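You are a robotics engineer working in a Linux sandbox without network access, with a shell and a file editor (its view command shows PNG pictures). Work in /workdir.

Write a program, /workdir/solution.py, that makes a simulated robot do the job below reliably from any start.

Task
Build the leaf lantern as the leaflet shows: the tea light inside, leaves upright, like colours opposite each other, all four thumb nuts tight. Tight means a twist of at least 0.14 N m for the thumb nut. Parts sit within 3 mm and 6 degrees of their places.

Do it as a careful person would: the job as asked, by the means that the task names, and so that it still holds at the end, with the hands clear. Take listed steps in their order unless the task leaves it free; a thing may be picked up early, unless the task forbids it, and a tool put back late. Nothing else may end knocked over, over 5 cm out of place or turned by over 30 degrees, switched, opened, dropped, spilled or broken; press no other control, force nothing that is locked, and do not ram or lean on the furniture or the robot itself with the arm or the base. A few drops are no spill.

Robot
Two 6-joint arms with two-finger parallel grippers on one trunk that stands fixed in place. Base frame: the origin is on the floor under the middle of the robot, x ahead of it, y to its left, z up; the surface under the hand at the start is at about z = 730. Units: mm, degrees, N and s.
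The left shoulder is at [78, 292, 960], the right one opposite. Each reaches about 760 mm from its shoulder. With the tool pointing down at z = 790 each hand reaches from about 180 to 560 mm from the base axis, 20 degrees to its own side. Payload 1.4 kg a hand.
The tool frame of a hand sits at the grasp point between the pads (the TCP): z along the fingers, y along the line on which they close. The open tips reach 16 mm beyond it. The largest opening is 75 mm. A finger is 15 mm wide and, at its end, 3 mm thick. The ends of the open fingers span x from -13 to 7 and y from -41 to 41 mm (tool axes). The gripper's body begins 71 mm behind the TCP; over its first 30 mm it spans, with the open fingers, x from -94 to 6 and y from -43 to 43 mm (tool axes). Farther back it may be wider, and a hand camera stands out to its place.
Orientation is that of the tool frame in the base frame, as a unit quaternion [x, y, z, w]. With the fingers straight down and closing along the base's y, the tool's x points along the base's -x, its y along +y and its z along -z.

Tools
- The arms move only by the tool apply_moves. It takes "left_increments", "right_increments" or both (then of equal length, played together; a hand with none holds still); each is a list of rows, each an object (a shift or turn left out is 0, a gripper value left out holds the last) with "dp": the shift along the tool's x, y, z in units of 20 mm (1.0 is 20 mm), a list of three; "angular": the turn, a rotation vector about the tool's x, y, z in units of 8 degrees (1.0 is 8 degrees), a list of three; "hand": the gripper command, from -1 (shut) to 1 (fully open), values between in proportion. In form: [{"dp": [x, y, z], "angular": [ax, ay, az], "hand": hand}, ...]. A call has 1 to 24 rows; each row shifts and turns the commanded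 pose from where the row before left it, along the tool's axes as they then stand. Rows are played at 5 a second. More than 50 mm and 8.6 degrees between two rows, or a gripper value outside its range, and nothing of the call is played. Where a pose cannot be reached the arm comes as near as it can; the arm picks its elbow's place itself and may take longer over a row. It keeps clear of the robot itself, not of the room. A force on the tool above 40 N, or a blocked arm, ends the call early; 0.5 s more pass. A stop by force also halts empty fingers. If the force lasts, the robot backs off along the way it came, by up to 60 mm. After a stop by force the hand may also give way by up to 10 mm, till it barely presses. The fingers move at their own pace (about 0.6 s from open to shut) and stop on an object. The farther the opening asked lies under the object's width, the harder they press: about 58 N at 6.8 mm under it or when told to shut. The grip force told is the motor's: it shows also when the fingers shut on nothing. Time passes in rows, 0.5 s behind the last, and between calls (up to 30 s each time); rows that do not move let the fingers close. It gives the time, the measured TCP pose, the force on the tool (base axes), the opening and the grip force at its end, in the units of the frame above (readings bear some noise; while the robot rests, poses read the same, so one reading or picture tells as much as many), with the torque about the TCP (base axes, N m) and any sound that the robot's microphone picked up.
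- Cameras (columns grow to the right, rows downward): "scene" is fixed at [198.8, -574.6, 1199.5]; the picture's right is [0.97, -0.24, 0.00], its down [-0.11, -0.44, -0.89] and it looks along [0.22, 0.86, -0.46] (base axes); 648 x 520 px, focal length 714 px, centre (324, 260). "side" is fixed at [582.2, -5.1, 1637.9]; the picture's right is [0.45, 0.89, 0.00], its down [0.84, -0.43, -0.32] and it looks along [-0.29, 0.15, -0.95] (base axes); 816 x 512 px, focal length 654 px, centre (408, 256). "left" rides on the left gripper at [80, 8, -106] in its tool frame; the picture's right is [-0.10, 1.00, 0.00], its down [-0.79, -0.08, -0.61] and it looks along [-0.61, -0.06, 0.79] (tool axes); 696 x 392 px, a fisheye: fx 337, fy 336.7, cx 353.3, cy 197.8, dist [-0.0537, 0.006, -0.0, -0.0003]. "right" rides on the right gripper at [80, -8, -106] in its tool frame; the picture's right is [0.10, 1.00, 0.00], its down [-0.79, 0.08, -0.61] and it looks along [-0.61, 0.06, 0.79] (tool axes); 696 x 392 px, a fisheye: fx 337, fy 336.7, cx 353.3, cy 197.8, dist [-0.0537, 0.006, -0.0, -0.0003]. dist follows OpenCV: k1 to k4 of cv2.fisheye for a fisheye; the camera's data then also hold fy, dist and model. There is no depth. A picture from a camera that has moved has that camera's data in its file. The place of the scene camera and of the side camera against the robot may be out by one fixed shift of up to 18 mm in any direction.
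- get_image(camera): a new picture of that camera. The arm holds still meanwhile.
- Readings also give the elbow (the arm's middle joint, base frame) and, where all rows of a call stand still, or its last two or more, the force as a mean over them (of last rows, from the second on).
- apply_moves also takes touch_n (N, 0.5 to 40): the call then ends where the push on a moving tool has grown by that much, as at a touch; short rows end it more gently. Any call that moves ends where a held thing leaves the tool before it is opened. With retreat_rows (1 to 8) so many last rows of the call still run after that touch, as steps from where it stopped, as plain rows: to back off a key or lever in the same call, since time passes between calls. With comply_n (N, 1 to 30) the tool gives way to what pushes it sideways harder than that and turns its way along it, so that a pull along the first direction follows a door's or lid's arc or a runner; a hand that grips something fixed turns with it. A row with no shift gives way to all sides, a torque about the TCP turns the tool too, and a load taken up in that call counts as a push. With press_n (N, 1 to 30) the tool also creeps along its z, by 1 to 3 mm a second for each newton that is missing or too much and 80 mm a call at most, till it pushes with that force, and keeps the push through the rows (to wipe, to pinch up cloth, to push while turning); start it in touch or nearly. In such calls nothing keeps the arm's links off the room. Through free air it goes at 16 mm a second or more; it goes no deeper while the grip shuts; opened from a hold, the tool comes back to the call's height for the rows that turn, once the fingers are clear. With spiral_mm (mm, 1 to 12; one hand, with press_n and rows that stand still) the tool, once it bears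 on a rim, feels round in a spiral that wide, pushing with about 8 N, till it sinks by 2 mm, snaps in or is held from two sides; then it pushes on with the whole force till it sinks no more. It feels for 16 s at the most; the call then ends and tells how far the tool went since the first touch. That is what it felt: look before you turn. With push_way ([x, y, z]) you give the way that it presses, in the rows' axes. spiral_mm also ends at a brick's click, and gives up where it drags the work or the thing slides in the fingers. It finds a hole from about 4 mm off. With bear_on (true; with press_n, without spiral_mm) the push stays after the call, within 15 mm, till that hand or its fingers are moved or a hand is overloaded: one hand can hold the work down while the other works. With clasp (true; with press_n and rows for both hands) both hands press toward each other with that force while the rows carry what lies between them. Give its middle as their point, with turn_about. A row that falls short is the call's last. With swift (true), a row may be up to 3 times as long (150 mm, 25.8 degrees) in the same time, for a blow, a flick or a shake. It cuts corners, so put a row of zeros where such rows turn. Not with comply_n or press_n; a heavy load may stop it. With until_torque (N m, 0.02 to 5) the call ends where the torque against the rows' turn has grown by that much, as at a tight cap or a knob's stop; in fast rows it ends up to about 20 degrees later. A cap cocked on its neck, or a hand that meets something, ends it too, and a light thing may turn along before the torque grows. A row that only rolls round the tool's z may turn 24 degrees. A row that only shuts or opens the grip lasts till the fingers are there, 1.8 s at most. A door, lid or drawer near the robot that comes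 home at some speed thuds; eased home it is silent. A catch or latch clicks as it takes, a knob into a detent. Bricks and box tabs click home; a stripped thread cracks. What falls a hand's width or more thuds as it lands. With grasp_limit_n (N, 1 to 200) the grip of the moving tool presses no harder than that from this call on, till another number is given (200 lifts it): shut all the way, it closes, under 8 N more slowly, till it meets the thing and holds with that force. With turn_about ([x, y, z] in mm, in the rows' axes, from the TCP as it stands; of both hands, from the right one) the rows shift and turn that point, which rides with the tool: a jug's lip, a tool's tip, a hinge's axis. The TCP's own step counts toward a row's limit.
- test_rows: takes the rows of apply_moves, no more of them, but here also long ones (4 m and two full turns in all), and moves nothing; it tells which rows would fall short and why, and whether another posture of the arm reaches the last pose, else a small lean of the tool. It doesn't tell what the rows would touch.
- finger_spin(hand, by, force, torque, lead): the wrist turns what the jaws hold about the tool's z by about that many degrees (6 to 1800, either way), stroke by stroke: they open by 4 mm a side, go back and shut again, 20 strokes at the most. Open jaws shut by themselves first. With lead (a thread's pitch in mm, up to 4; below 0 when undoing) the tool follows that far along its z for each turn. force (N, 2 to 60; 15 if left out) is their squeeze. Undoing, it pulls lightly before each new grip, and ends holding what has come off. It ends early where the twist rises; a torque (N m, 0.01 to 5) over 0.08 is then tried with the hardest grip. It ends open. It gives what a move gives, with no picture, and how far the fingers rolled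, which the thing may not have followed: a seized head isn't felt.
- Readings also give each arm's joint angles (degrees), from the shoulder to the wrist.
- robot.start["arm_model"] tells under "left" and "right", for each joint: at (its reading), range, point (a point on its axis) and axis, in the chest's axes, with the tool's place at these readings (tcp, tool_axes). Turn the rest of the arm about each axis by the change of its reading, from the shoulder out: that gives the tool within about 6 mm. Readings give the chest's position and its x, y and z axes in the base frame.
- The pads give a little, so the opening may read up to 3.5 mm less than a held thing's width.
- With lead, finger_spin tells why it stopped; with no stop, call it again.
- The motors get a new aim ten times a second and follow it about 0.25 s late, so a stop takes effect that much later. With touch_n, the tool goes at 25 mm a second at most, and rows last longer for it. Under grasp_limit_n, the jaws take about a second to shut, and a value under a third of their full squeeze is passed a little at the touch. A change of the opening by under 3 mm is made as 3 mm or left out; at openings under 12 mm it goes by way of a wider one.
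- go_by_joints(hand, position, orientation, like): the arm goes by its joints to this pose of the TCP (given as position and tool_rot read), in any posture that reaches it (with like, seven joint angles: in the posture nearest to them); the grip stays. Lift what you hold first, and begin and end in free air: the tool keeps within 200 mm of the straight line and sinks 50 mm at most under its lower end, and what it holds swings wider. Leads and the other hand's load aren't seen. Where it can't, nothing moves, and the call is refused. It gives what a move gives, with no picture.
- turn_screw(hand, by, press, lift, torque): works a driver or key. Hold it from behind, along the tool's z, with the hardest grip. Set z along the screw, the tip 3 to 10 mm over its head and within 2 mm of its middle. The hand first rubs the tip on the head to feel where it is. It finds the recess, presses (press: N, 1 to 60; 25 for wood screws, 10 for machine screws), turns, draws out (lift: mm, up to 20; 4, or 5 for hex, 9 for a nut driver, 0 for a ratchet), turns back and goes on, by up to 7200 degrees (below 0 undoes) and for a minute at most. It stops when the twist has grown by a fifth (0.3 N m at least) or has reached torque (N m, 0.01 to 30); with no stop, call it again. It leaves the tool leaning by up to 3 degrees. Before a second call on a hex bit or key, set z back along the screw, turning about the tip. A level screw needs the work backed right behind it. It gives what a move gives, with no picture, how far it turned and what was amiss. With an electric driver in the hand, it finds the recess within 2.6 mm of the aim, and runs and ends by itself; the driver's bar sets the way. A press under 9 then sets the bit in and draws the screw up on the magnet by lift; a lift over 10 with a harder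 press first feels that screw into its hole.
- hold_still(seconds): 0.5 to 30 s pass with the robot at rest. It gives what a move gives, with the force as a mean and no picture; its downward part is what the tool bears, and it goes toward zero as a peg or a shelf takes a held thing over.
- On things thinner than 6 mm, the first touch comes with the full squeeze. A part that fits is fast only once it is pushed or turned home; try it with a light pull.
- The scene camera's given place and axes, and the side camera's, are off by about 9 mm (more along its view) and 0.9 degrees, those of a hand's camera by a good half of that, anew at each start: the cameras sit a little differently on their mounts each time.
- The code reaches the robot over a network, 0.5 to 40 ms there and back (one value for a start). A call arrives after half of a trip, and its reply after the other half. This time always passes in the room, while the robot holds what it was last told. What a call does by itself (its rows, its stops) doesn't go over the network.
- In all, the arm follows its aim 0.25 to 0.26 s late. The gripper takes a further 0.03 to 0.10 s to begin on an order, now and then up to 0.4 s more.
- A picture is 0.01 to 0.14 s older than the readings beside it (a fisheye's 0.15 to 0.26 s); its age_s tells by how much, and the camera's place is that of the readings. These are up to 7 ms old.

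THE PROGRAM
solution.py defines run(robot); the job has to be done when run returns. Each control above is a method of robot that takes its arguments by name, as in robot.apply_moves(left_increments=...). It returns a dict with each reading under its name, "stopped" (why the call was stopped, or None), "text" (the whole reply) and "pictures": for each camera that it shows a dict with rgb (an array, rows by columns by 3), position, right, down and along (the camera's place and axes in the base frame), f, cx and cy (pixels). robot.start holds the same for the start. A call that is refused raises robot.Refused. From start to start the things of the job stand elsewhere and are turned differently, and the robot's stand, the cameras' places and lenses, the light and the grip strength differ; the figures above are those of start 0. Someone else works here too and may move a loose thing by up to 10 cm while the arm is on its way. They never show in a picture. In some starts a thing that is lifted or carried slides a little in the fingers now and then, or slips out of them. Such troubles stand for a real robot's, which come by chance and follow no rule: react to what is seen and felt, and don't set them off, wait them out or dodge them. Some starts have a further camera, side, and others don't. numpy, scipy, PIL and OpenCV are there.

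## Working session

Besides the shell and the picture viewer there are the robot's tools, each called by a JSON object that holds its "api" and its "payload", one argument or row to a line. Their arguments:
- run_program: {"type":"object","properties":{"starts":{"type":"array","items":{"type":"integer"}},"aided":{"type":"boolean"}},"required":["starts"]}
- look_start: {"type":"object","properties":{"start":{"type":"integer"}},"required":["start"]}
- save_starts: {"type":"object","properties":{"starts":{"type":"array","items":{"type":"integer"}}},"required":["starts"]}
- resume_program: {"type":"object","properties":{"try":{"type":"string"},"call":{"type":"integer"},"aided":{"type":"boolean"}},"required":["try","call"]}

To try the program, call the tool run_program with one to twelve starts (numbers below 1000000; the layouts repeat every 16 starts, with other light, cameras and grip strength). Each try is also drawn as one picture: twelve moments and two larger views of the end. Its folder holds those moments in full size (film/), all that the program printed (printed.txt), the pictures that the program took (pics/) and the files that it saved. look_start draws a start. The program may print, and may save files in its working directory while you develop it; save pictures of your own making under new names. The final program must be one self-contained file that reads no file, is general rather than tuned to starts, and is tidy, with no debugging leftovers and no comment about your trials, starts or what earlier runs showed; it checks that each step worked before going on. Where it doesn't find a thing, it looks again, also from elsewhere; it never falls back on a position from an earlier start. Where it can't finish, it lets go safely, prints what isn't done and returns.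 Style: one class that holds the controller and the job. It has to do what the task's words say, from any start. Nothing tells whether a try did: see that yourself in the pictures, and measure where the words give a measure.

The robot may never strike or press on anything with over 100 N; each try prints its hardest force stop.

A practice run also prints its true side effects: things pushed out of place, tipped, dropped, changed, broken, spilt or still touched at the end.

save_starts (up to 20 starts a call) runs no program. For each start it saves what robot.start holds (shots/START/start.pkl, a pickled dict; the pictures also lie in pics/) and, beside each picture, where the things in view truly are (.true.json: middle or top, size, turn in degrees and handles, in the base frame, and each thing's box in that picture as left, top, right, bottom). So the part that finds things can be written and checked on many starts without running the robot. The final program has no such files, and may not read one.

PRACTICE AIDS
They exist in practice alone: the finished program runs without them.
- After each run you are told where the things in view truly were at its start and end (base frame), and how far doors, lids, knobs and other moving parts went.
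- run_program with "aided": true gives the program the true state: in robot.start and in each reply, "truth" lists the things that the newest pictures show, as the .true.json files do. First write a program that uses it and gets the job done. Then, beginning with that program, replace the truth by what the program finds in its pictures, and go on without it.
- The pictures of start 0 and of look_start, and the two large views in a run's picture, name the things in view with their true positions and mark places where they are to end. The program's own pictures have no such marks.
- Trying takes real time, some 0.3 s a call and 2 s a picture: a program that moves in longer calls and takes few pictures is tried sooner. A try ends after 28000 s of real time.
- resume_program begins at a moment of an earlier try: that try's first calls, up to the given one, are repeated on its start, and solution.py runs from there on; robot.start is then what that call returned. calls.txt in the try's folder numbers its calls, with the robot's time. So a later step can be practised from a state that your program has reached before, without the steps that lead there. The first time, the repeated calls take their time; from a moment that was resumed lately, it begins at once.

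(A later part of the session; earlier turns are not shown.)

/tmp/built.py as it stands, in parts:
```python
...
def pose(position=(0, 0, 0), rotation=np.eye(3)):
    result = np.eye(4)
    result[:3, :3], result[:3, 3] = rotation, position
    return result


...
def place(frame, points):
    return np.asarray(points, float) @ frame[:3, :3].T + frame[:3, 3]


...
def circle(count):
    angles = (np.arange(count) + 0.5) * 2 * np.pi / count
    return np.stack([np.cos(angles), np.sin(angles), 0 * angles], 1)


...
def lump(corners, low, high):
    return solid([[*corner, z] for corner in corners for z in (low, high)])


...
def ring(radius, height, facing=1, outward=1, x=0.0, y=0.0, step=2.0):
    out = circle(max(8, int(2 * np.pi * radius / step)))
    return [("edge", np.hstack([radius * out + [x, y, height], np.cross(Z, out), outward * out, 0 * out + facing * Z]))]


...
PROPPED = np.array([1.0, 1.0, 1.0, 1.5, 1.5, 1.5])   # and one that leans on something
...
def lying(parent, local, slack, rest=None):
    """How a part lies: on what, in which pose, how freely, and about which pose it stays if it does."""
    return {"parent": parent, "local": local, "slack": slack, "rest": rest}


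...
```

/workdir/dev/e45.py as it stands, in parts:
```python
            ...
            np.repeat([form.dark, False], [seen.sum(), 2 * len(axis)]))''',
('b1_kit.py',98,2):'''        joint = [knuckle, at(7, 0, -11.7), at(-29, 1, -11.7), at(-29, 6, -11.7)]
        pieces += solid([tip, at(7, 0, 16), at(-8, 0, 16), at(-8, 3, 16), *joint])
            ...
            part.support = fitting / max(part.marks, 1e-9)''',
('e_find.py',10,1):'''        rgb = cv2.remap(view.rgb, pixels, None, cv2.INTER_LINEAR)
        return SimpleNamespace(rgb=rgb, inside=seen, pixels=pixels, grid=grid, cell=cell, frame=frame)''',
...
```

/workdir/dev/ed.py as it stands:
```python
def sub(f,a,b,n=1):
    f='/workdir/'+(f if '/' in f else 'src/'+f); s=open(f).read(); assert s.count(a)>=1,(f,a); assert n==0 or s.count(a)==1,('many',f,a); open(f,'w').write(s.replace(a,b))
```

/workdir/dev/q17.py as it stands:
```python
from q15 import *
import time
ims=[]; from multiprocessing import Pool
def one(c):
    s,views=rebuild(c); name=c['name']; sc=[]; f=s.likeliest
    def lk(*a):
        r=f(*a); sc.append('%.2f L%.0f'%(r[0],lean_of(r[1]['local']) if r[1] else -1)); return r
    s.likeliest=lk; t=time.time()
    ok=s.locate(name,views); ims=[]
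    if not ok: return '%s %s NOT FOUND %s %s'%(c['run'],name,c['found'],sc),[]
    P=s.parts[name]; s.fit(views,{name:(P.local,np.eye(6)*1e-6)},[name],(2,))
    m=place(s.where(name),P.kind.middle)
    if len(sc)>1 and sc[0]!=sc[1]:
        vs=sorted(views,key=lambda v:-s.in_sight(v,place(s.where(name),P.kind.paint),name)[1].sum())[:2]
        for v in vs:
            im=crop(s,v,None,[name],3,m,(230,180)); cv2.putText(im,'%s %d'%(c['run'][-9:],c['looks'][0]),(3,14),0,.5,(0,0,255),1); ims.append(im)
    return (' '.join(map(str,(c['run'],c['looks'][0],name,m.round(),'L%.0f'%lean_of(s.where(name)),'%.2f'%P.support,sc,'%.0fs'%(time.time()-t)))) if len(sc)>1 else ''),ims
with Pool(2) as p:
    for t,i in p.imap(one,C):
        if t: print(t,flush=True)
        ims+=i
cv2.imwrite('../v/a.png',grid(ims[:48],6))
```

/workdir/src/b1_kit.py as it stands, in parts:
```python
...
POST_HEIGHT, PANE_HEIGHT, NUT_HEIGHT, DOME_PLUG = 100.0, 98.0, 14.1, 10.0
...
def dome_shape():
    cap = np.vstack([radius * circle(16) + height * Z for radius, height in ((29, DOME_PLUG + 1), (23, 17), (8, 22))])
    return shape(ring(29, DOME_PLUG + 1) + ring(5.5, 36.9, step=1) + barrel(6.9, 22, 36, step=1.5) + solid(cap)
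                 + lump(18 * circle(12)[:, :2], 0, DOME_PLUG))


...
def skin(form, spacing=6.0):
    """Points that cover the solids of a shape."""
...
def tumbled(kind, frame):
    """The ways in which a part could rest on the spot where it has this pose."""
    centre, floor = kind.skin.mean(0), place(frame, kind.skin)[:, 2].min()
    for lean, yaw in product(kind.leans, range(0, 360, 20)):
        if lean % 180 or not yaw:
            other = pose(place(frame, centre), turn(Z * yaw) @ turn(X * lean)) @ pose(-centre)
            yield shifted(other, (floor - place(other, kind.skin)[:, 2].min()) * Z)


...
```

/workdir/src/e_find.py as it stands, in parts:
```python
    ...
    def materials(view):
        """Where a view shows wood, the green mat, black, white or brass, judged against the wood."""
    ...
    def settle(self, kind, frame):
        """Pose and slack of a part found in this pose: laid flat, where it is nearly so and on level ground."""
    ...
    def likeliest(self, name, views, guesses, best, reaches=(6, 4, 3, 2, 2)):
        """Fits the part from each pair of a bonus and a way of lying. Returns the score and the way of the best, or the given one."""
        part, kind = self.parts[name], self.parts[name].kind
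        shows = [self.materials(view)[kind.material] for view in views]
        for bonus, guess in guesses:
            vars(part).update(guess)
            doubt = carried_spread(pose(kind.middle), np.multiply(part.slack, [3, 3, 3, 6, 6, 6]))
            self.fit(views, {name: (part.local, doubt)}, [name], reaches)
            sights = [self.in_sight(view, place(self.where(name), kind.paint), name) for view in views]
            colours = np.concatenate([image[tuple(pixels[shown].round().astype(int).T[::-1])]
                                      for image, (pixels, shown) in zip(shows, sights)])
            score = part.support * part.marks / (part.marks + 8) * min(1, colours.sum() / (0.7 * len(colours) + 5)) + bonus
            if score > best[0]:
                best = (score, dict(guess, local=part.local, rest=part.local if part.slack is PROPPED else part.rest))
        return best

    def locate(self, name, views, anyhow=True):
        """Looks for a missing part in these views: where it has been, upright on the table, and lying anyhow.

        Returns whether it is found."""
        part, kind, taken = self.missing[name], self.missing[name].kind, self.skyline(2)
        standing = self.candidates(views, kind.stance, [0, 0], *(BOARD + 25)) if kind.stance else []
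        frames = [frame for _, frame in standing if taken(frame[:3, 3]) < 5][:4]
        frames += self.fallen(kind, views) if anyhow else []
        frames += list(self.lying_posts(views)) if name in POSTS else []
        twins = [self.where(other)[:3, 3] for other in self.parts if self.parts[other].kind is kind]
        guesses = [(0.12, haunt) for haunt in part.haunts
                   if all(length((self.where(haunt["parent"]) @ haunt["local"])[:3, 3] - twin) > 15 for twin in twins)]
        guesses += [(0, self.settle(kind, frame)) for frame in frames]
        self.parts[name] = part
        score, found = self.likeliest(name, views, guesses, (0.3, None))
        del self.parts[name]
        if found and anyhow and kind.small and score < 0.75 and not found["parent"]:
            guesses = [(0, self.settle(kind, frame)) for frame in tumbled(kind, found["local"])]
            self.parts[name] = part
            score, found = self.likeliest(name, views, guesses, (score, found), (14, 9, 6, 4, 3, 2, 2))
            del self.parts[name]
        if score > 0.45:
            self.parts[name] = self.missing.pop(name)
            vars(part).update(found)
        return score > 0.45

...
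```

```bash
cd /workdir/dev; python3 - <<'E'
from ed import sub
sub('b1_kit.py','''                 + lump(18 * circle(12)[:, :2], 0, DOME_PLUG))''','''                 + ring(19, 0, -1, 0) + lump(18 * circle(12)[:, :2], 0, DOME_PLUG))''')
E
sed -i 's/if len(sc)>1 else/if len(sc)>1 or name=="dome" else/; s/for t,i in p.imap(one,C)/for t,i in p.imap(one,[c for c in C if c["name"]=="dome"])/; s/if len(sc)>1 and sc\[0\]!=sc\[1\]/if len(sc)>1 or lean_of(s.where(name))>9/' q17.py; OMP_NUM_THREADS=1 timeout 575 python3 q17.py
```

```text
035_start100 684 dome [  88. -129.   18.] L0 0.82 ['0.80 L0'] 2s
035_start107 772 dome [ -73. -257.   18.] L0 0.84 ['0.82 L0'] 2s
035_start109 711 dome [ -56. -334.   18.] L0 0.82 ['0.91 L0'] 2s
035_start113 561 dome [-101. -258.   18.] L0 0.87 ['0.85 L0'] 2s
035_start114 894 dome [  43. -135.   18.] L0 0.85 ['0.94 L0'] 2s
035_start117 724 dome [ -72. -114.  138.] L20 0.85 ['0.49 L7', '0.85 L20'] 13s
035_start124 781 dome [ -93. -130.   18.] L0 0.87 ['0.85 L0'] 2s
036_start305 1417 dome [ -87. -238.   18.] L0 0.90 ['0.87 L0'] 2s
036_start313 1378 dome [-109. -239.   18.] L0 0.86 ['0.95 L0'] 2s
036_start313 1400 dome [ -62. -208.   18.] L0 0.87 ['0.86 L0'] 2s
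037_start321 1479 dome [-112. -271.   18.] L0 0.84 ['0.81 L0'] 2s
037_start323 1655 dome [ -69. -322.   18.] L0 0.85 ['0.94 L0'] 2s
037_start325 1765 dome [ -42. -169.   18.] L130 0.81 ['0.80 L130'] 3s
037_start325 1798 dome [ -59. -166.   17.] L130 0.80 ['0.79 L130'] 3s
037_start327 1601 dome [ -16. -156.   18.] L0 0.87 ['0.84 L0'] 2s
037_start330 1808 dome [ 137. -150.   18.] L130 0.75 ['0.71 L130', '0.71 L130'] 7s
037_start330 1849 dome [ 136. -151.   17.] L133 0.81 ['0.90 L133'] 2s
037_start330 1858 dome [ 136. -151.   17.] L134 0.85 ['0.94 L134'] 2s
037_start330 1872 dome [ 133. -150.   17.] L134 0.72 ['0.82 L134'] 3s
037_start330 1881 dome [ 133. -150.   17.] L134 0.76 ['0.86 L134'] 3s
037_start334 1465 dome [  13. -178.   22.] L45 0.50 ['0.48 L8', '0.50 L45'] 8s
038_start403 1502 dome [  81. -231.   26.] L45 0.67 ['0.64 L45', '0.64 L45'] 8s
038_start404 1616 dome [  79. -132.   18.] L0 0.87 ['0.96 L0'] 2s
038_start409 1624 dome [  17. -119.   18.] L0 0.80 ['0.76 L0'] 2s
```

View /workdir/v/a.png

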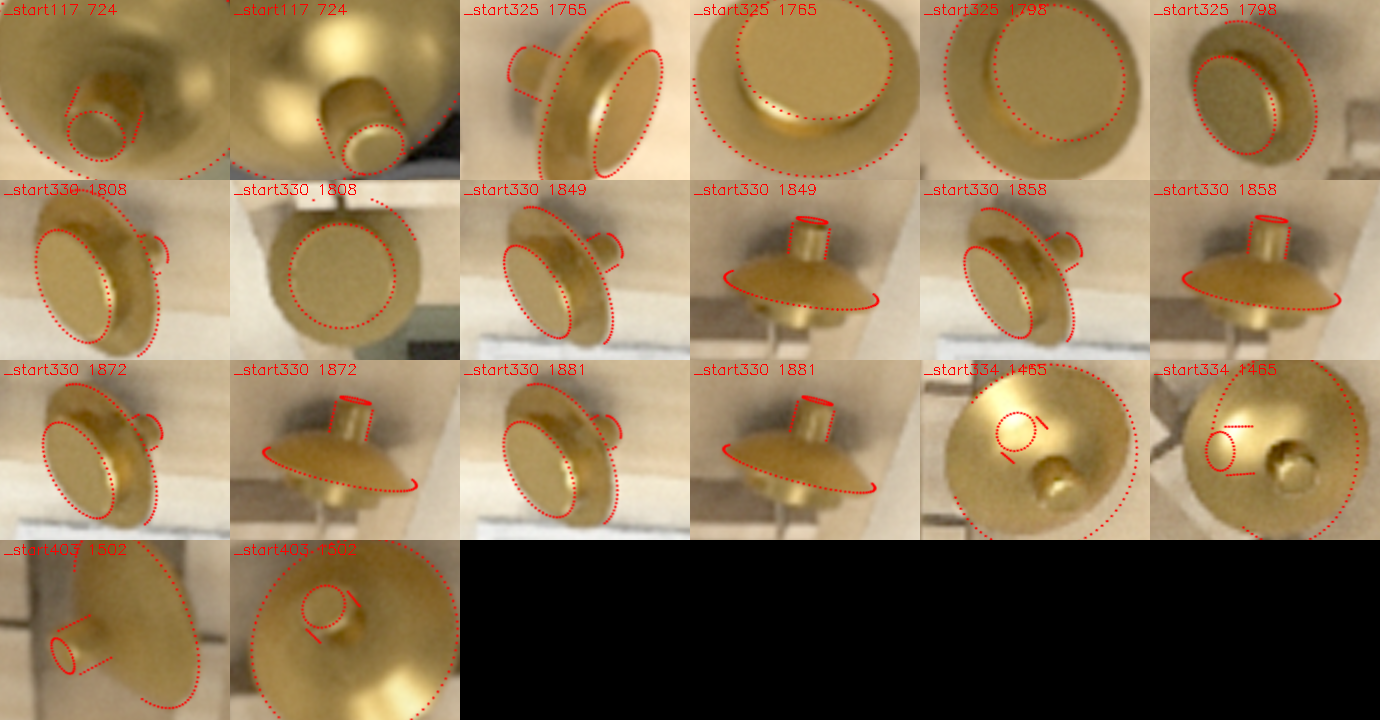

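```bash
cd /workdir/dev; python3 - <<'E'
from ed import sub
sub('b1_kit.py','''    """The ways in which a part could rest on the spot where it has this pose."""
    centre, floor = kind.skin.mean(0), place(frame, kind.skin)[:, 2].min()
    for lean, yaw in product(kind.leans, range(0, 360, 20)):''','''    """The ways in which a part could rest, or stand propped up, on the spot where it has this pose."""
    centre, floor = kind.skin.mean(0), place(frame, kind.skin)[:, 2].min()
    for lean, yaw in product((*kind.leans, 20), range(0, 360, 20)):''')
sub('e_find.py','''        self.parts[name] = part
        score, found = self.likeliest(name, views, guesses, (0.3, None))
        del self.parts[name]
        if found and anyhow and kind.small and score < 0.75 and not found["parent"]:
            guesses = [(0, self.settle(kind, frame)) for frame in tumbled(kind, found["local"])]
            self.parts[name] = part
            score, found = self.likeliest(name, views, guesses, (score, found), (14, 9, 6, 4, 3, 2, 2))
            del self.parts[name]
''','''        score, found = self.likeliest(name, views, guesses, (0.3, None))
        if found and anyhow and kind.small and score < 0.75 and not found["parent"]:
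            guesses = [(-0.08, self.settle(kind, frame)) for frame in tumbled(kind, found["local"])]
            score, found = self.likeliest(name, views, guesses, (score, found), (14, 9, 6, 4, 3, 2, 2))
''')
sub('e_find.py','''        """Fits the part from each pair of a bonus and a way of lying. Returns the score and the way of the best, or the given one."""
        part, kind = self.parts[name], self.parts[name].kind
        shows = [self.materials(view)[kind.material] for view in views]
''','''        """Fits a missing part from each pair of a bonus and a way of lying. Returns the best pair of a score and such a way."""
        part, kind = self.missing[name], self.missing[name].kind
        shows, self.parts[name] = [self.materials(view)[kind.material] for view in views], part
''')
sub('e_find.py','''part.slack is PROPPED else part.rest))
        return best
''','''part.slack is PROPPED else part.rest))
        del self.parts[name]
        return best
''')
E
sed -i 's/if len(sc)>1 or name=="dome" else/if len(sc)>1 else/; s/\[c for c in C if c\["name"\]=="dome"\]/C/; s/if len(sc)>1 or lean_of(s.where(name))>9/if len(sc)>1/' q17.py; OMP_NUM_THREADS=1 timeout 575 python3 q17.py
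```

```text
035_start114 48 light [ -40. -108.   12.] L132 0.85 ['0.64 L131', '0.74 L132'] 10s
035_start114 91 light [ 100. -348.   11.] L138 0.96 ['0.47 L4', '0.53 L138'] 7s
035_start114 103 light [ -92. -153.   18.] L90 0.78 ['0.45 L0', '0.66 L90'] 16s
035_start114 658 nut3 [   9. -110.   10.] L90 0.91 ['0.61 L0', '0.79 L90'] 13s
035_start114 675 nut3 [   9. -110.   10.] L90 0.83 ['0.70 L0', '0.70 L90'] 8s
035_start114 684 nut3 [   9. -110.   10.] L90 0.91 ['0.70 L0', '0.77 L90'] 8s
035_start114 693 nut3 [   9. -111.   10.] L90 0.89 ['0.74 L0', '0.76 L90'] 8s
035_start114 744 nut2 [-15.  83.   8.] L180 0.71 ['0.68 L180', '0.68 L180'] 9s
035_start117 724 dome [ -73. -114.  138.] L20 0.87 ['0.49 L7', '0.78 L20'] 15s
037_start320 554 nut0 [-27. -84. 125.] L1 0.92 ['0.60 L0', '0.82 L1'] 9s
037_start325 604 nut2 [-53.  -3. 125.] L1 0.86 ['0.65 L179', '0.77 L1'] 8s
037_start325 808 nut3 [-92.  -9. 126.] L180 0.56 ['0.54 L180', '0.54 L180'] 8s
037_start330 1808 dome [ 137. -150.   18.] L130 0.75 ['0.71 L130', '0.71 L130'] 9s
037_start334 1465 dome [  18. -175.   23.] L20 0.92 ['0.48 L8', '0.81 L20'] 9s
037_start339 922 nut1 [ 18. -16. 128.] L90 0.80 ['0.55 L45', '0.70 L90'] 10s
037_start339 943 nut1 [ 19. -20. 128.] L90 0.60 ['0.70 L90', '0.70 L90'] 10s
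038_start403 1502 dome [  81. -231.   26.] L45 0.67 ['0.64 L45', '0.64 L45'] 8s
```

View /workdir/v/a.png

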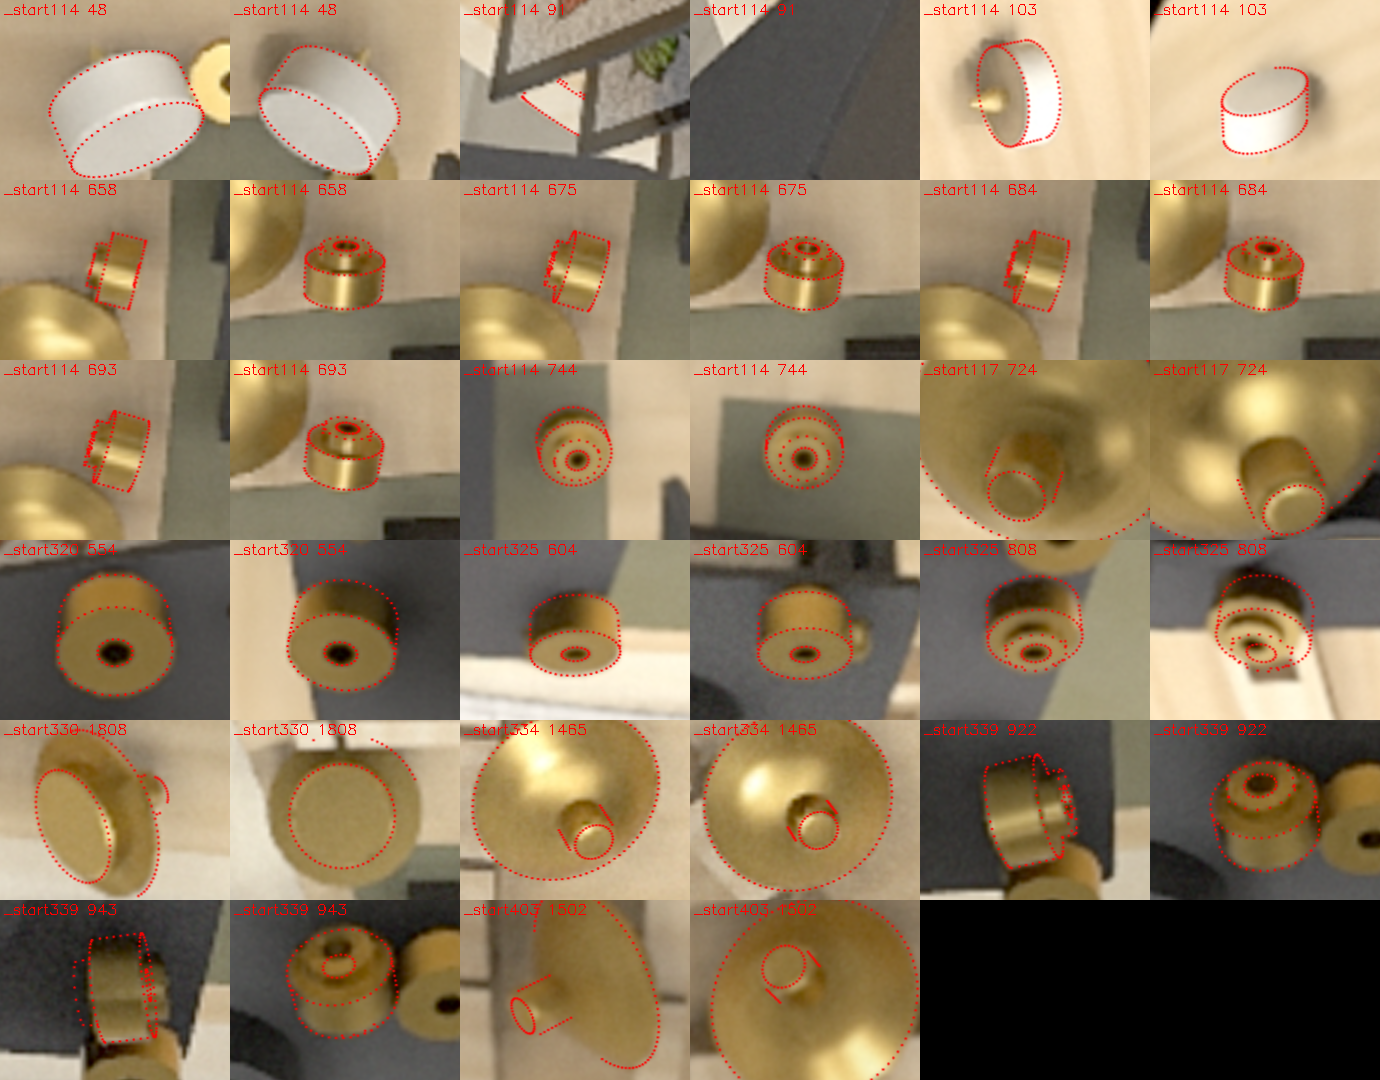

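```bash
cd /workdir/dev; python3 - <<'E'
from ed import sub
sub('e_find.py','''        score, found = self.likeliest(name, views, guesses, (0.3, None))
        if found and anyhow and kind.small and score < 0.75 and not found["parent"]:
            guesses = [(-0.08, self.settle(kind, frame)) for frame in tumbled(kind, found["local"])]
            score, found = self.likeliest(name, views, guesses, (score, found), (14, 9, 6, 4, 3, 2, 2))
        if score > 0.45:
            self.parts[name] = self.missing.pop(name)
            vars(part).update(found)
        return score > 0.45
''','''        score, found = self.likeliest(name, views, guesses, (0.45, None))
        if found is None:
            return False
        if anyhow and kind.small and score < 0.75 and not found["parent"]:
            guesses = [(-0.06, self.settle(kind, frame)) for frame in tumbled(kind, found["local"])]
            score, found = self.likeliest(name, views, guesses, (score, found), (14, 9, 6, 4, 3, 2, 2))
        vars(part).update(found)
        self.parts[name] = self.missing.pop(name)
        return True
''')
E
grep -n "def likeliest" -A48 ../src/e_find.py; cd ..; grep -n "FOUND\|TROUBLE\|MARK\|DROP" runs/037_start325/log.txt | tail -22 | cut -c1-220;  grep -n "FOUND\|TROUBLE\|MARK\|DROP" runs/037_start330/log.txt | tail -22 | cut -c1-220
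```

```text
166:    def likeliest(self, name, views, guesses, best, reaches=(6, 4, 3, 2, 2)):
167-        """Fits a missing part from each pair of a bonus and a way of lying. Returns the best pair of a score and such a way."""
168-        part, kind = self.missing[name], self.missing[name].kind
169-        shows, self.parts[name] = [self.materials(view)[kind.material] for view in views], part
170-        for bonus, guess in guesses:
171-            vars(part).update(guess)
172-            doubt = carried_spread(pose(kind.middle), np.multiply(part.slack, [3, 3, 3, 6, 6, 6]))
173-            self.fit(views, {name: (part.local, doubt)}, [name], reaches)
174-            sights = [self.in_sight(view, place(self.where(name), kind.paint), name) for view in views]
175-            colours = np.concatenate([image[tuple(pixels[shown].round().astype(int).T[::-1])]
176-                                      for image, (pixels, shown) in zip(shows, sights)])
177-            score = part.support * part.marks / (part.marks + 8) * min(1, colours.sum() / (0.7 * len(colours) + 5)) + bonus
178-            if score > best[0]:
179-                best = (score, dict(guess, local=part.local, rest=part.local if part.slack is PROPPED else part.rest))
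180-        del self.parts[name]
181-        return best
182-
183-    def locate(self, name, views, anyhow=True):
184-        """Looks for a missing part in these views: where it has been, upright on the table, and lying anyhow.
185-
186-        Returns whether it is found."""
187-        part, kind, taken = self.missing[name], self.missing[name].kind, self.skyline(2)
188-        standing = self.candidates(views, kind.stance, [0, 0], *(BOARD + 25)) if kind.stance else []
189-        frames = [frame for _, frame in standing if taken(frame[:3, 3]) < 5][:4]
190-        frames += self.fallen(kind, views) if anyhow else []
191-        frames += list(self.lying_posts(views)) if name in POSTS else []
192-        twins = [self.where(other)[:3, 3] for other in self.parts if self.parts[other].kind is kind]
193-        guesses = [(0.12, haunt) for haunt in part.haunts
194-                   if all(length((self.where(haunt["parent"]) @ haunt["local"])[:3, 3] - twin) > 15 for twin in twins)]
195-        guesses += [(0, self.settle(kind, frame)) for frame in frames]
196-        score, found = self.likeliest(name, views, guesses, (0.45, None))
197-        if found is None:
198-            return False
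199-        if anyhow and kind.small and score < 0.75 and not found["parent"]:
200-            guesses = [(-0.06, self.settle(kind, frame)) for frame in tumbled(kind, found["local"])]
201-            score, found = self.likeliest(name, views, guesses, (score, found), (14, 9, 6, 4, 3, 2, 2))
202-        vars(part).update(found)
203-        self.parts[name] = self.missing.pop(name)
204-        return True
205-
206-    def lose(self, name, reason):
207-        """Notes that a part's place is no longer known."""
208-        part = self.parts[name]
209-        if name == "base":
210-            vars(part).update(lying(None, upright([*self.where(name)[:2, 3], 0.5], yaw_of(self.where(name))), TIPPED))
211-        else:
212-            part.haunts += [] if part.parent in HANDS else [lying(part.parent, part.local, part.slack, part.rest)]
213-            part.lost_at = place(self.where(name), part.kind.middle)
214-            self.missing[name] = self.parts.pop(name)
2220:== MARK 1226 faste t=1500
2365:== MARK 1310 faste t=1609
2468:== MARK 1365 faste t=1687
2671:== MARK 1485 faste t=1841
2869:== MARK 1609 faste t=1992
2908:!! TROUBLE 1628 the right hand did not get there: stopped in row 4 (right hand): the held thing left the tool; the commanded pose is now the measured one
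2954:== MARK 1652 faste t=2058
2989:== MARK 1671 faste t=2086
3027:== MARK 1693 faste t=2118
3073:== MARK 1716 faste t=2150
3118:== MARK 1749 bring t=2182
3141:** DROP dome
3145:!! TROUBLE 1762 the dome slipped out of the fingers
3166:** FOUND dome <[ -41.88 -154.78   29.82] z[-0.01 -0.77 -0.64] yaw -1> None 0.27
3225:!! TROUBLE 1778 the right hand did not get there: stopped in row 4 (right hand): the force on the tool passed its limit at 44 N (the readings are from after the stop); the commanded pose is now the measured one
3297:!! TROUBLE 1785 the right hand did not get there: stopped in row 3 (right hand): the force on the tool passed its limit at 46 N (the readings are from after the stop); the commanded pose is now the measured one
3365:!! TROUBLE 1793 the right hand did not get there: stopped in row 2 (right hand): the force on the tool passed its limit at 58 N (the readings are from after the stop); the commanded pose is now the measured one
3424:!! TROUBLE 1796 the dome is not where it was
3445:** FOUND dome <[ -71.2  -159.44   29.49] z[ 0.67 -0.36 -0.64] yaw 62> None 0.51
3501:!! TROUBLE 1810 the right hand did not get there: stopped in row 4 (right hand): the force on the tool passed its limit at 50 N (the readings are from after the stop); the commanded pose is now the measured one
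3560:!! TROUBLE 1813 the dome is not where it was
3566:== MARK 1814 stand t=2324
2957:== MARK 1599 faste t=1929
3107:== MARK 1682 faste t=2040
3147:== MARK 1704 faste t=2070
3181:== MARK 1723 faste t=2098
3216:== MARK 1741 faste t=2122
3250:== MARK 1758 faste t=2147
3295:== MARK 1791 bring t=2184
3319:** DROP dome
3323:!! TROUBLE 1805 the dome slipped out of the fingers
3343:** FOUND dome <[ 133.58 -164.51   30.07] z[ 0.15  0.75 -0.64] yaw 167> None 0.34
3397:!! TROUBLE 1816 the right hand does not see the dome
3455:!! TROUBLE 1818 the right hand does not see the dome
3550:!! TROUBLE 1846 the dome lies where no hand can take it
3571:** FOUND dome <[ 133.46 -164.63   29.06] z[ 0.12  0.72 -0.68] yaw -105> None 0.51
3621:!! TROUBLE 1855 the dome lies where no hand can take it
3642:** FOUND dome <[ 134.19 -163.96   29.42] z[ 0.1   0.71 -0.7 ] yaw -105> None 0.51
3700:!! TROUBLE 1868 the dome is not where it was
3722:** FOUND dome <[ 130.34 -163.23   29.17] z[ 0.16  0.71 -0.69] yaw -105> None 0.36
3772:!! TROUBLE 1878 the dome lies where no hand can take it
3793:** FOUND dome <[ 129.14 -163.06   28.6 ] z[ 0.21  0.7  -0.68] yaw -105> None 0.60
3843:!! TROUBLE 1887 the dome lies where no hand can take it
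3851:== MARK 1889 stand t=2383
```

```bash
cd /workdir; ls; ls src dev | head -100; cmp solution.py solution_039.py && echo same; wc -l src/* solution.py; diff -r src src_039
```

```text
__pycache__
dev
pics
runs
shots
solution.py
solution_039.py
src
src_021
src_025
src_027
src_028
src_033
src_034
src_035
src_037
src_038b
src_039
start0
v
dev:
aik.py
arm.pkl
ba0.py
ba1.py
ba2.py
bp.py
crop.py
devmix.py
dry.py
e40.py
e41.py
e42.py
e43.py
e44.py
e45.py
ed.py
edge0.py
fd.py
feas.py
fing.py
fing2.py
ik_part.py
ins.py
l2.sh
ld.py
lg.sh
lib0.py
mat.py
meas.py
mk.sh
mont.py
nl.sh
of.sh
off.py
p1.py
p2.py
q1.py
q10.py
q11.py
q12.py
q13.py
q14.py
q15.py
q16.py
q17.py
q18.py
q19.py
q2.py
q3.py
q4.py
q5.py
q6.py
q7.py
q8.py
q9.py
reach.py
reach2.py
rp.py
show1.py
sr.py
sv.py
t1.py
t10.py
t11.py
t12.py
t13.py
t14.py
t15.py
t16.py
t17.py
t18.py
t19.py
t2.py
t3.py
t4.py
t5.py
t6.py
t7.py
t8.py
t9.py
tune.py
vis0.py
x1.py
x10.py
x11.py
x12.py
x13.py
x14.py
x15.py
x2.py
x3.py
x4.py
x5.py
x6.py
x7.py
x8.py
x9.py
xlib.py

same
   232 src/a_geometry.py
   244 src/b1_kit.py
    76 src/b2_arm.py
   273 src/c_class.py
   260 src/d_vision.py
   256 src/e_find.py
   101 src/f_survey.py
   228 src/g_plan.py
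   285 src/h_handle.py
   121 src/i_nuts.py
   133 src/j_job.py
     4 src/z_run.py
  2195 solution.py
  4408 total
diff -r src/b1_kit.py src_039/b1_kit.py
77c77
<                  + ring(19, 0, -1, 0) + lump(18 * circle(12)[:, :2], 0, DOME_PLUG))
---
>                  + lump(18 * circle(12)[:, :2], 0, DOME_PLUG))
192,200d191
< def tumbled(kind, frame):
<     """The ways in which a part could rest, or stand propped up, on the spot where it has this pose."""
<     centre, floor = kind.skin.mean(0), place(frame, kind.skin)[:, 2].min()
<     for lean, yaw in product((*kind.leans, 20), range(0, 360, 20)):
<         if lean % 180 or not yaw:
<             other = pose(place(frame, centre), turn(Z * yaw) @ turn(X * lean)) @ pose(-centre)
<             yield shifted(other, (floor - place(other, kind.skin)[:, 2].min()) * Z)
< 
< 
232c223
<                 stance(ring(10.8, 0, step=1), NUT_HEIGHT, 0), (45, 90, 180), (9,)),
---
>                 stance(ring(10.8, 0, step=1), NUT_HEIGHT, 0), (90, 180), (9,)),
diff -r src/e_find.py src_039/e_find.py
166,182d165
<     def likeliest(self, name, views, guesses, best, reaches=(6, 4, 3, 2, 2)):
<         """Fits a missing part from each pair of a bonus and a way of lying. Returns the best pair of a score and such a way."""
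<         part, kind = self.missing[name], self.missing[name].kind
<         shows, self.parts[name] = [self.materials(view)[kind.material] for view in views], part
<         for bonus, guess in guesses:
<             vars(part).update(guess)
<             doubt = carried_spread(pose(kind.middle), np.multiply(part.slack, [3, 3, 3, 6, 6, 6]))
<             self.fit(views, {name: (part.local, doubt)}, [name], reaches)
<             sights = [self.in_sight(view, place(self.where(name), kind.paint), name) for view in views]
<             colours = np.concatenate([image[tuple(pixels[shown].round().astype(int).T[::-1])]
<                                       for image, (pixels, shown) in zip(shows, sights)])
<             score = part.support * part.marks / (part.marks + 8) * min(1, colours.sum() / (0.7 * len(colours) + 5)) + bonus
<             if score > best[0]:
<                 best = (score, dict(guess, local=part.local, rest=part.local if part.slack is PROPPED else part.rest))
<         del self.parts[name]
<         return best
< 
196,197c179,191
<         score, found = self.likeliest(name, views, guesses, (0.45, None))
<         if found is None:
---
>         shows, self.parts[name], best = [self.materials(view)[kind.material] for view in views], part, (0.45, None)
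>         for bonus, guess in guesses:
>             vars(part).update(guess)
>             doubt = carried_spread(pose(kind.middle), np.multiply(part.slack, [3, 3, 3, 6, 6, 6]))
>             self.fit(views, {name: (part.local, doubt)}, [name], (6, 4, 3, 2, 2))
>             sights = [self.in_sight(view, place(self.where(name), kind.paint), name) for view in views]
>             colours = np.concatenate([image[tuple(pixels[shown].round().astype(int).T[::-1])]
>                                       for image, (pixels, shown) in zip(shows, sights)])
>             score = part.support * part.marks / (part.marks + 8) * min(1, colours.sum() / (0.7 * len(colours) + 5)) + bonus
>             if score > best[0]:
>                 best = (score, dict(guess, local=part.local, rest=part.local if part.slack is PROPPED else part.rest))
>         if best[1] is None:
>             del self.parts[name]
199,203c193,194
<         if anyhow and kind.small and score < 0.75 and not found["parent"]:
<             guesses = [(-0.06, self.settle(kind, frame)) for frame in tumbled(kind, found["local"])]
<             score, found = self.likeliest(name, views, guesses, (score, found), (14, 9, 6, 4, 3, 2, 2))
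<         vars(part).update(found)
<         self.parts[name] = self.missing.pop(name)
---
>         vars(part).update(best[1])
>         del self.missing[name]
```

```bash
cd /workdir; cat src/j_job.py; cat dev/mk.sh
```

```text
    # ------------------------------------------------------------------------ the job

    def attempt(self, step, *arguments):
        """Does a step; after any trouble, frees the hands from the work and begins the step anew."""
        for tries in range(1, TRIES + 1):
            try:
                if tries > 1:
                    self.recover()
                return step(*arguments)
            except self.Trouble:
                if tries == TRIES:
                    raise

    def recover(self):
        for hand, arm in self.arms.items():
            if arm.load == "base":
                self.put_lantern_down(hand)
            if not arm.load and self.width(hand) < arm.release - 3:
                self.set_opening(hand, arm.release)
            self.back_off(hand)
            arm.aim = self.reading(hand)

    def find_missing(self):
        for name in list(self.missing):
            self.search(name)

    def waiting(self, names):
        """Those of the parts that are not yet built in."""
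        return [name for name in names if name not in self.family("base")]

    def install(self, names, seat):
        """Builds one of these parts in at the seat, unless one is there. Returns its name."""
        self.find_missing()
        for name in names:
            if name in self.family("base") and length(self.offset(name, seat)[:2]) < 10:
                return name
        hand, name = self.fetch(self.waiting(names), seat)
        seat = self.insert(hand, name, seat)
        if name in NUTS:
            self.start_nut(hand, name, seat)
        else:
            self.let_go(hand, name, seat)
        return name

    def fasten(self, seat, tight):
        name = self.install(NUTS, seat)
        self.run_down(name)
        if tight:
            self.tighten(name)

    def light_if_handy(self):
        """Puts the tea light in while the base is still on its mat, if that is easily reached."""
        self.find_missing()
        if self.plan("light", LIGHT_SEAT, 15).hand:
            self.install(["light"], LIGHT_SEAT)

    def clear_site(self):
        """Moves what lies in the way of the base, or would be too close beside the lantern to be taken."""
        self.find_missing()
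        moving = length(self.site - self.where("base")).max() > 15
        for name in [arm.load for arm in self.arms.values() if arm.load]:
            self.set_aside(name)
        for name in self.loose():
            in_the_way = moving and self.in_lane([name], self.site)
            if in_the_way or self.ease(name, self.where(name), self.surroundings(name, self.site)) > 14:
                self.set_aside(name)

    def bring_to(self, site, move, within):
        """Moves the base in that way until it is within so many mm and degrees of the site."""
        for _ in range(4):
            if length(twist_between(site, self.where("base"))) > within:
                move(site)

    def crown(self):
        """Takes the lantern back to its mat, and puts the dome on."""
        self.find_missing()
        if self.waiting(["dome"]):
            self.clear_site()
            with suppress(self.Trouble):
                self.attempt(self.bring_to, self.site, self.carry_lantern, 2)
        self.install(["dome"], DOME_SEAT)

    def build(self):
        """The steps of the leaflet. Yields the name of each before it is done."""
        yield "the tea light"
        self.survey()
        self.site = self.choose_site()
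        self.attempt(self.light_if_handy)
        self.attempt(self.clear_site)
        self.attempt(self.bring_to, self.site, self.drag_base, 14)
        self.attempt(self.install, ["light"], LIGHT_SEAT)
        yield "the posts"
        for place_for_post in POST_SEATS:
            self.attempt(self.install, POSTS, place_for_post)
        yield "the panes"
        first = self.attempt(self.install, PANES, PANE_SEATS[0])
        alike = [name for name in PANES if (name in self.red) == (first in self.red)]
        for place_for_pane in PANE_SEATS[1:3]:
            self.attempt(self.install, [name for name in PANES if name not in alike], place_for_pane)
        self.attempt(self.install, alike, PANE_SEATS[3])
        yield "the roof"
        self.attempt(self.install, ["roof"], ROOF_PLACE)
        self.parts["base"].kind = KINDS["lantern"]
        yield "the thumb nuts"
        for place_for_nut in NUT_SEATS:
            self.attempt(self.install, NUTS, place_for_nut)
        for tight, place_for_nut in product((False, True, True), NUT_SEATS):
            self.attempt(self.fasten, place_for_nut, tight)
        yield "the dome"
        self.site = pose(MAT)
        self.attempt(self.crown)

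    def stand_down(self):
        """Puts down what the hands hold, and takes them clear of the work."""
        self.recover()
        for arm in self.arms.values():
            if arm.load:
                self.set_aside(arm.load)
        for hand in HANDS:
            self.park(hand)

    def work(self):
        begun = []
        try:
            for step in self.build():
                begun.append(step)
            print("The lantern is built.")
        except (self.Trouble, self.robot.Refused) as trouble:
            print(f"The lantern is not finished: {begun[-1]} and all after that are not done, because {trouble}.")
        with suppress(self.Trouble, self.robot.Refused):
            if "base" in self.parts:
                self.attempt(self.stand_down)
#!/bin/sh
# usage: mk.sh [dev experiment file]   (no argument: clean build)
cd /workdir
if [ -n "$1" ]; then cat $(ls src/[a-y]*.py | sort) dev/devmix.py "$@" > solution.py; else cat $(ls src/*.py | sort) > solution.py; fi
python -m py_compile solution.py
```

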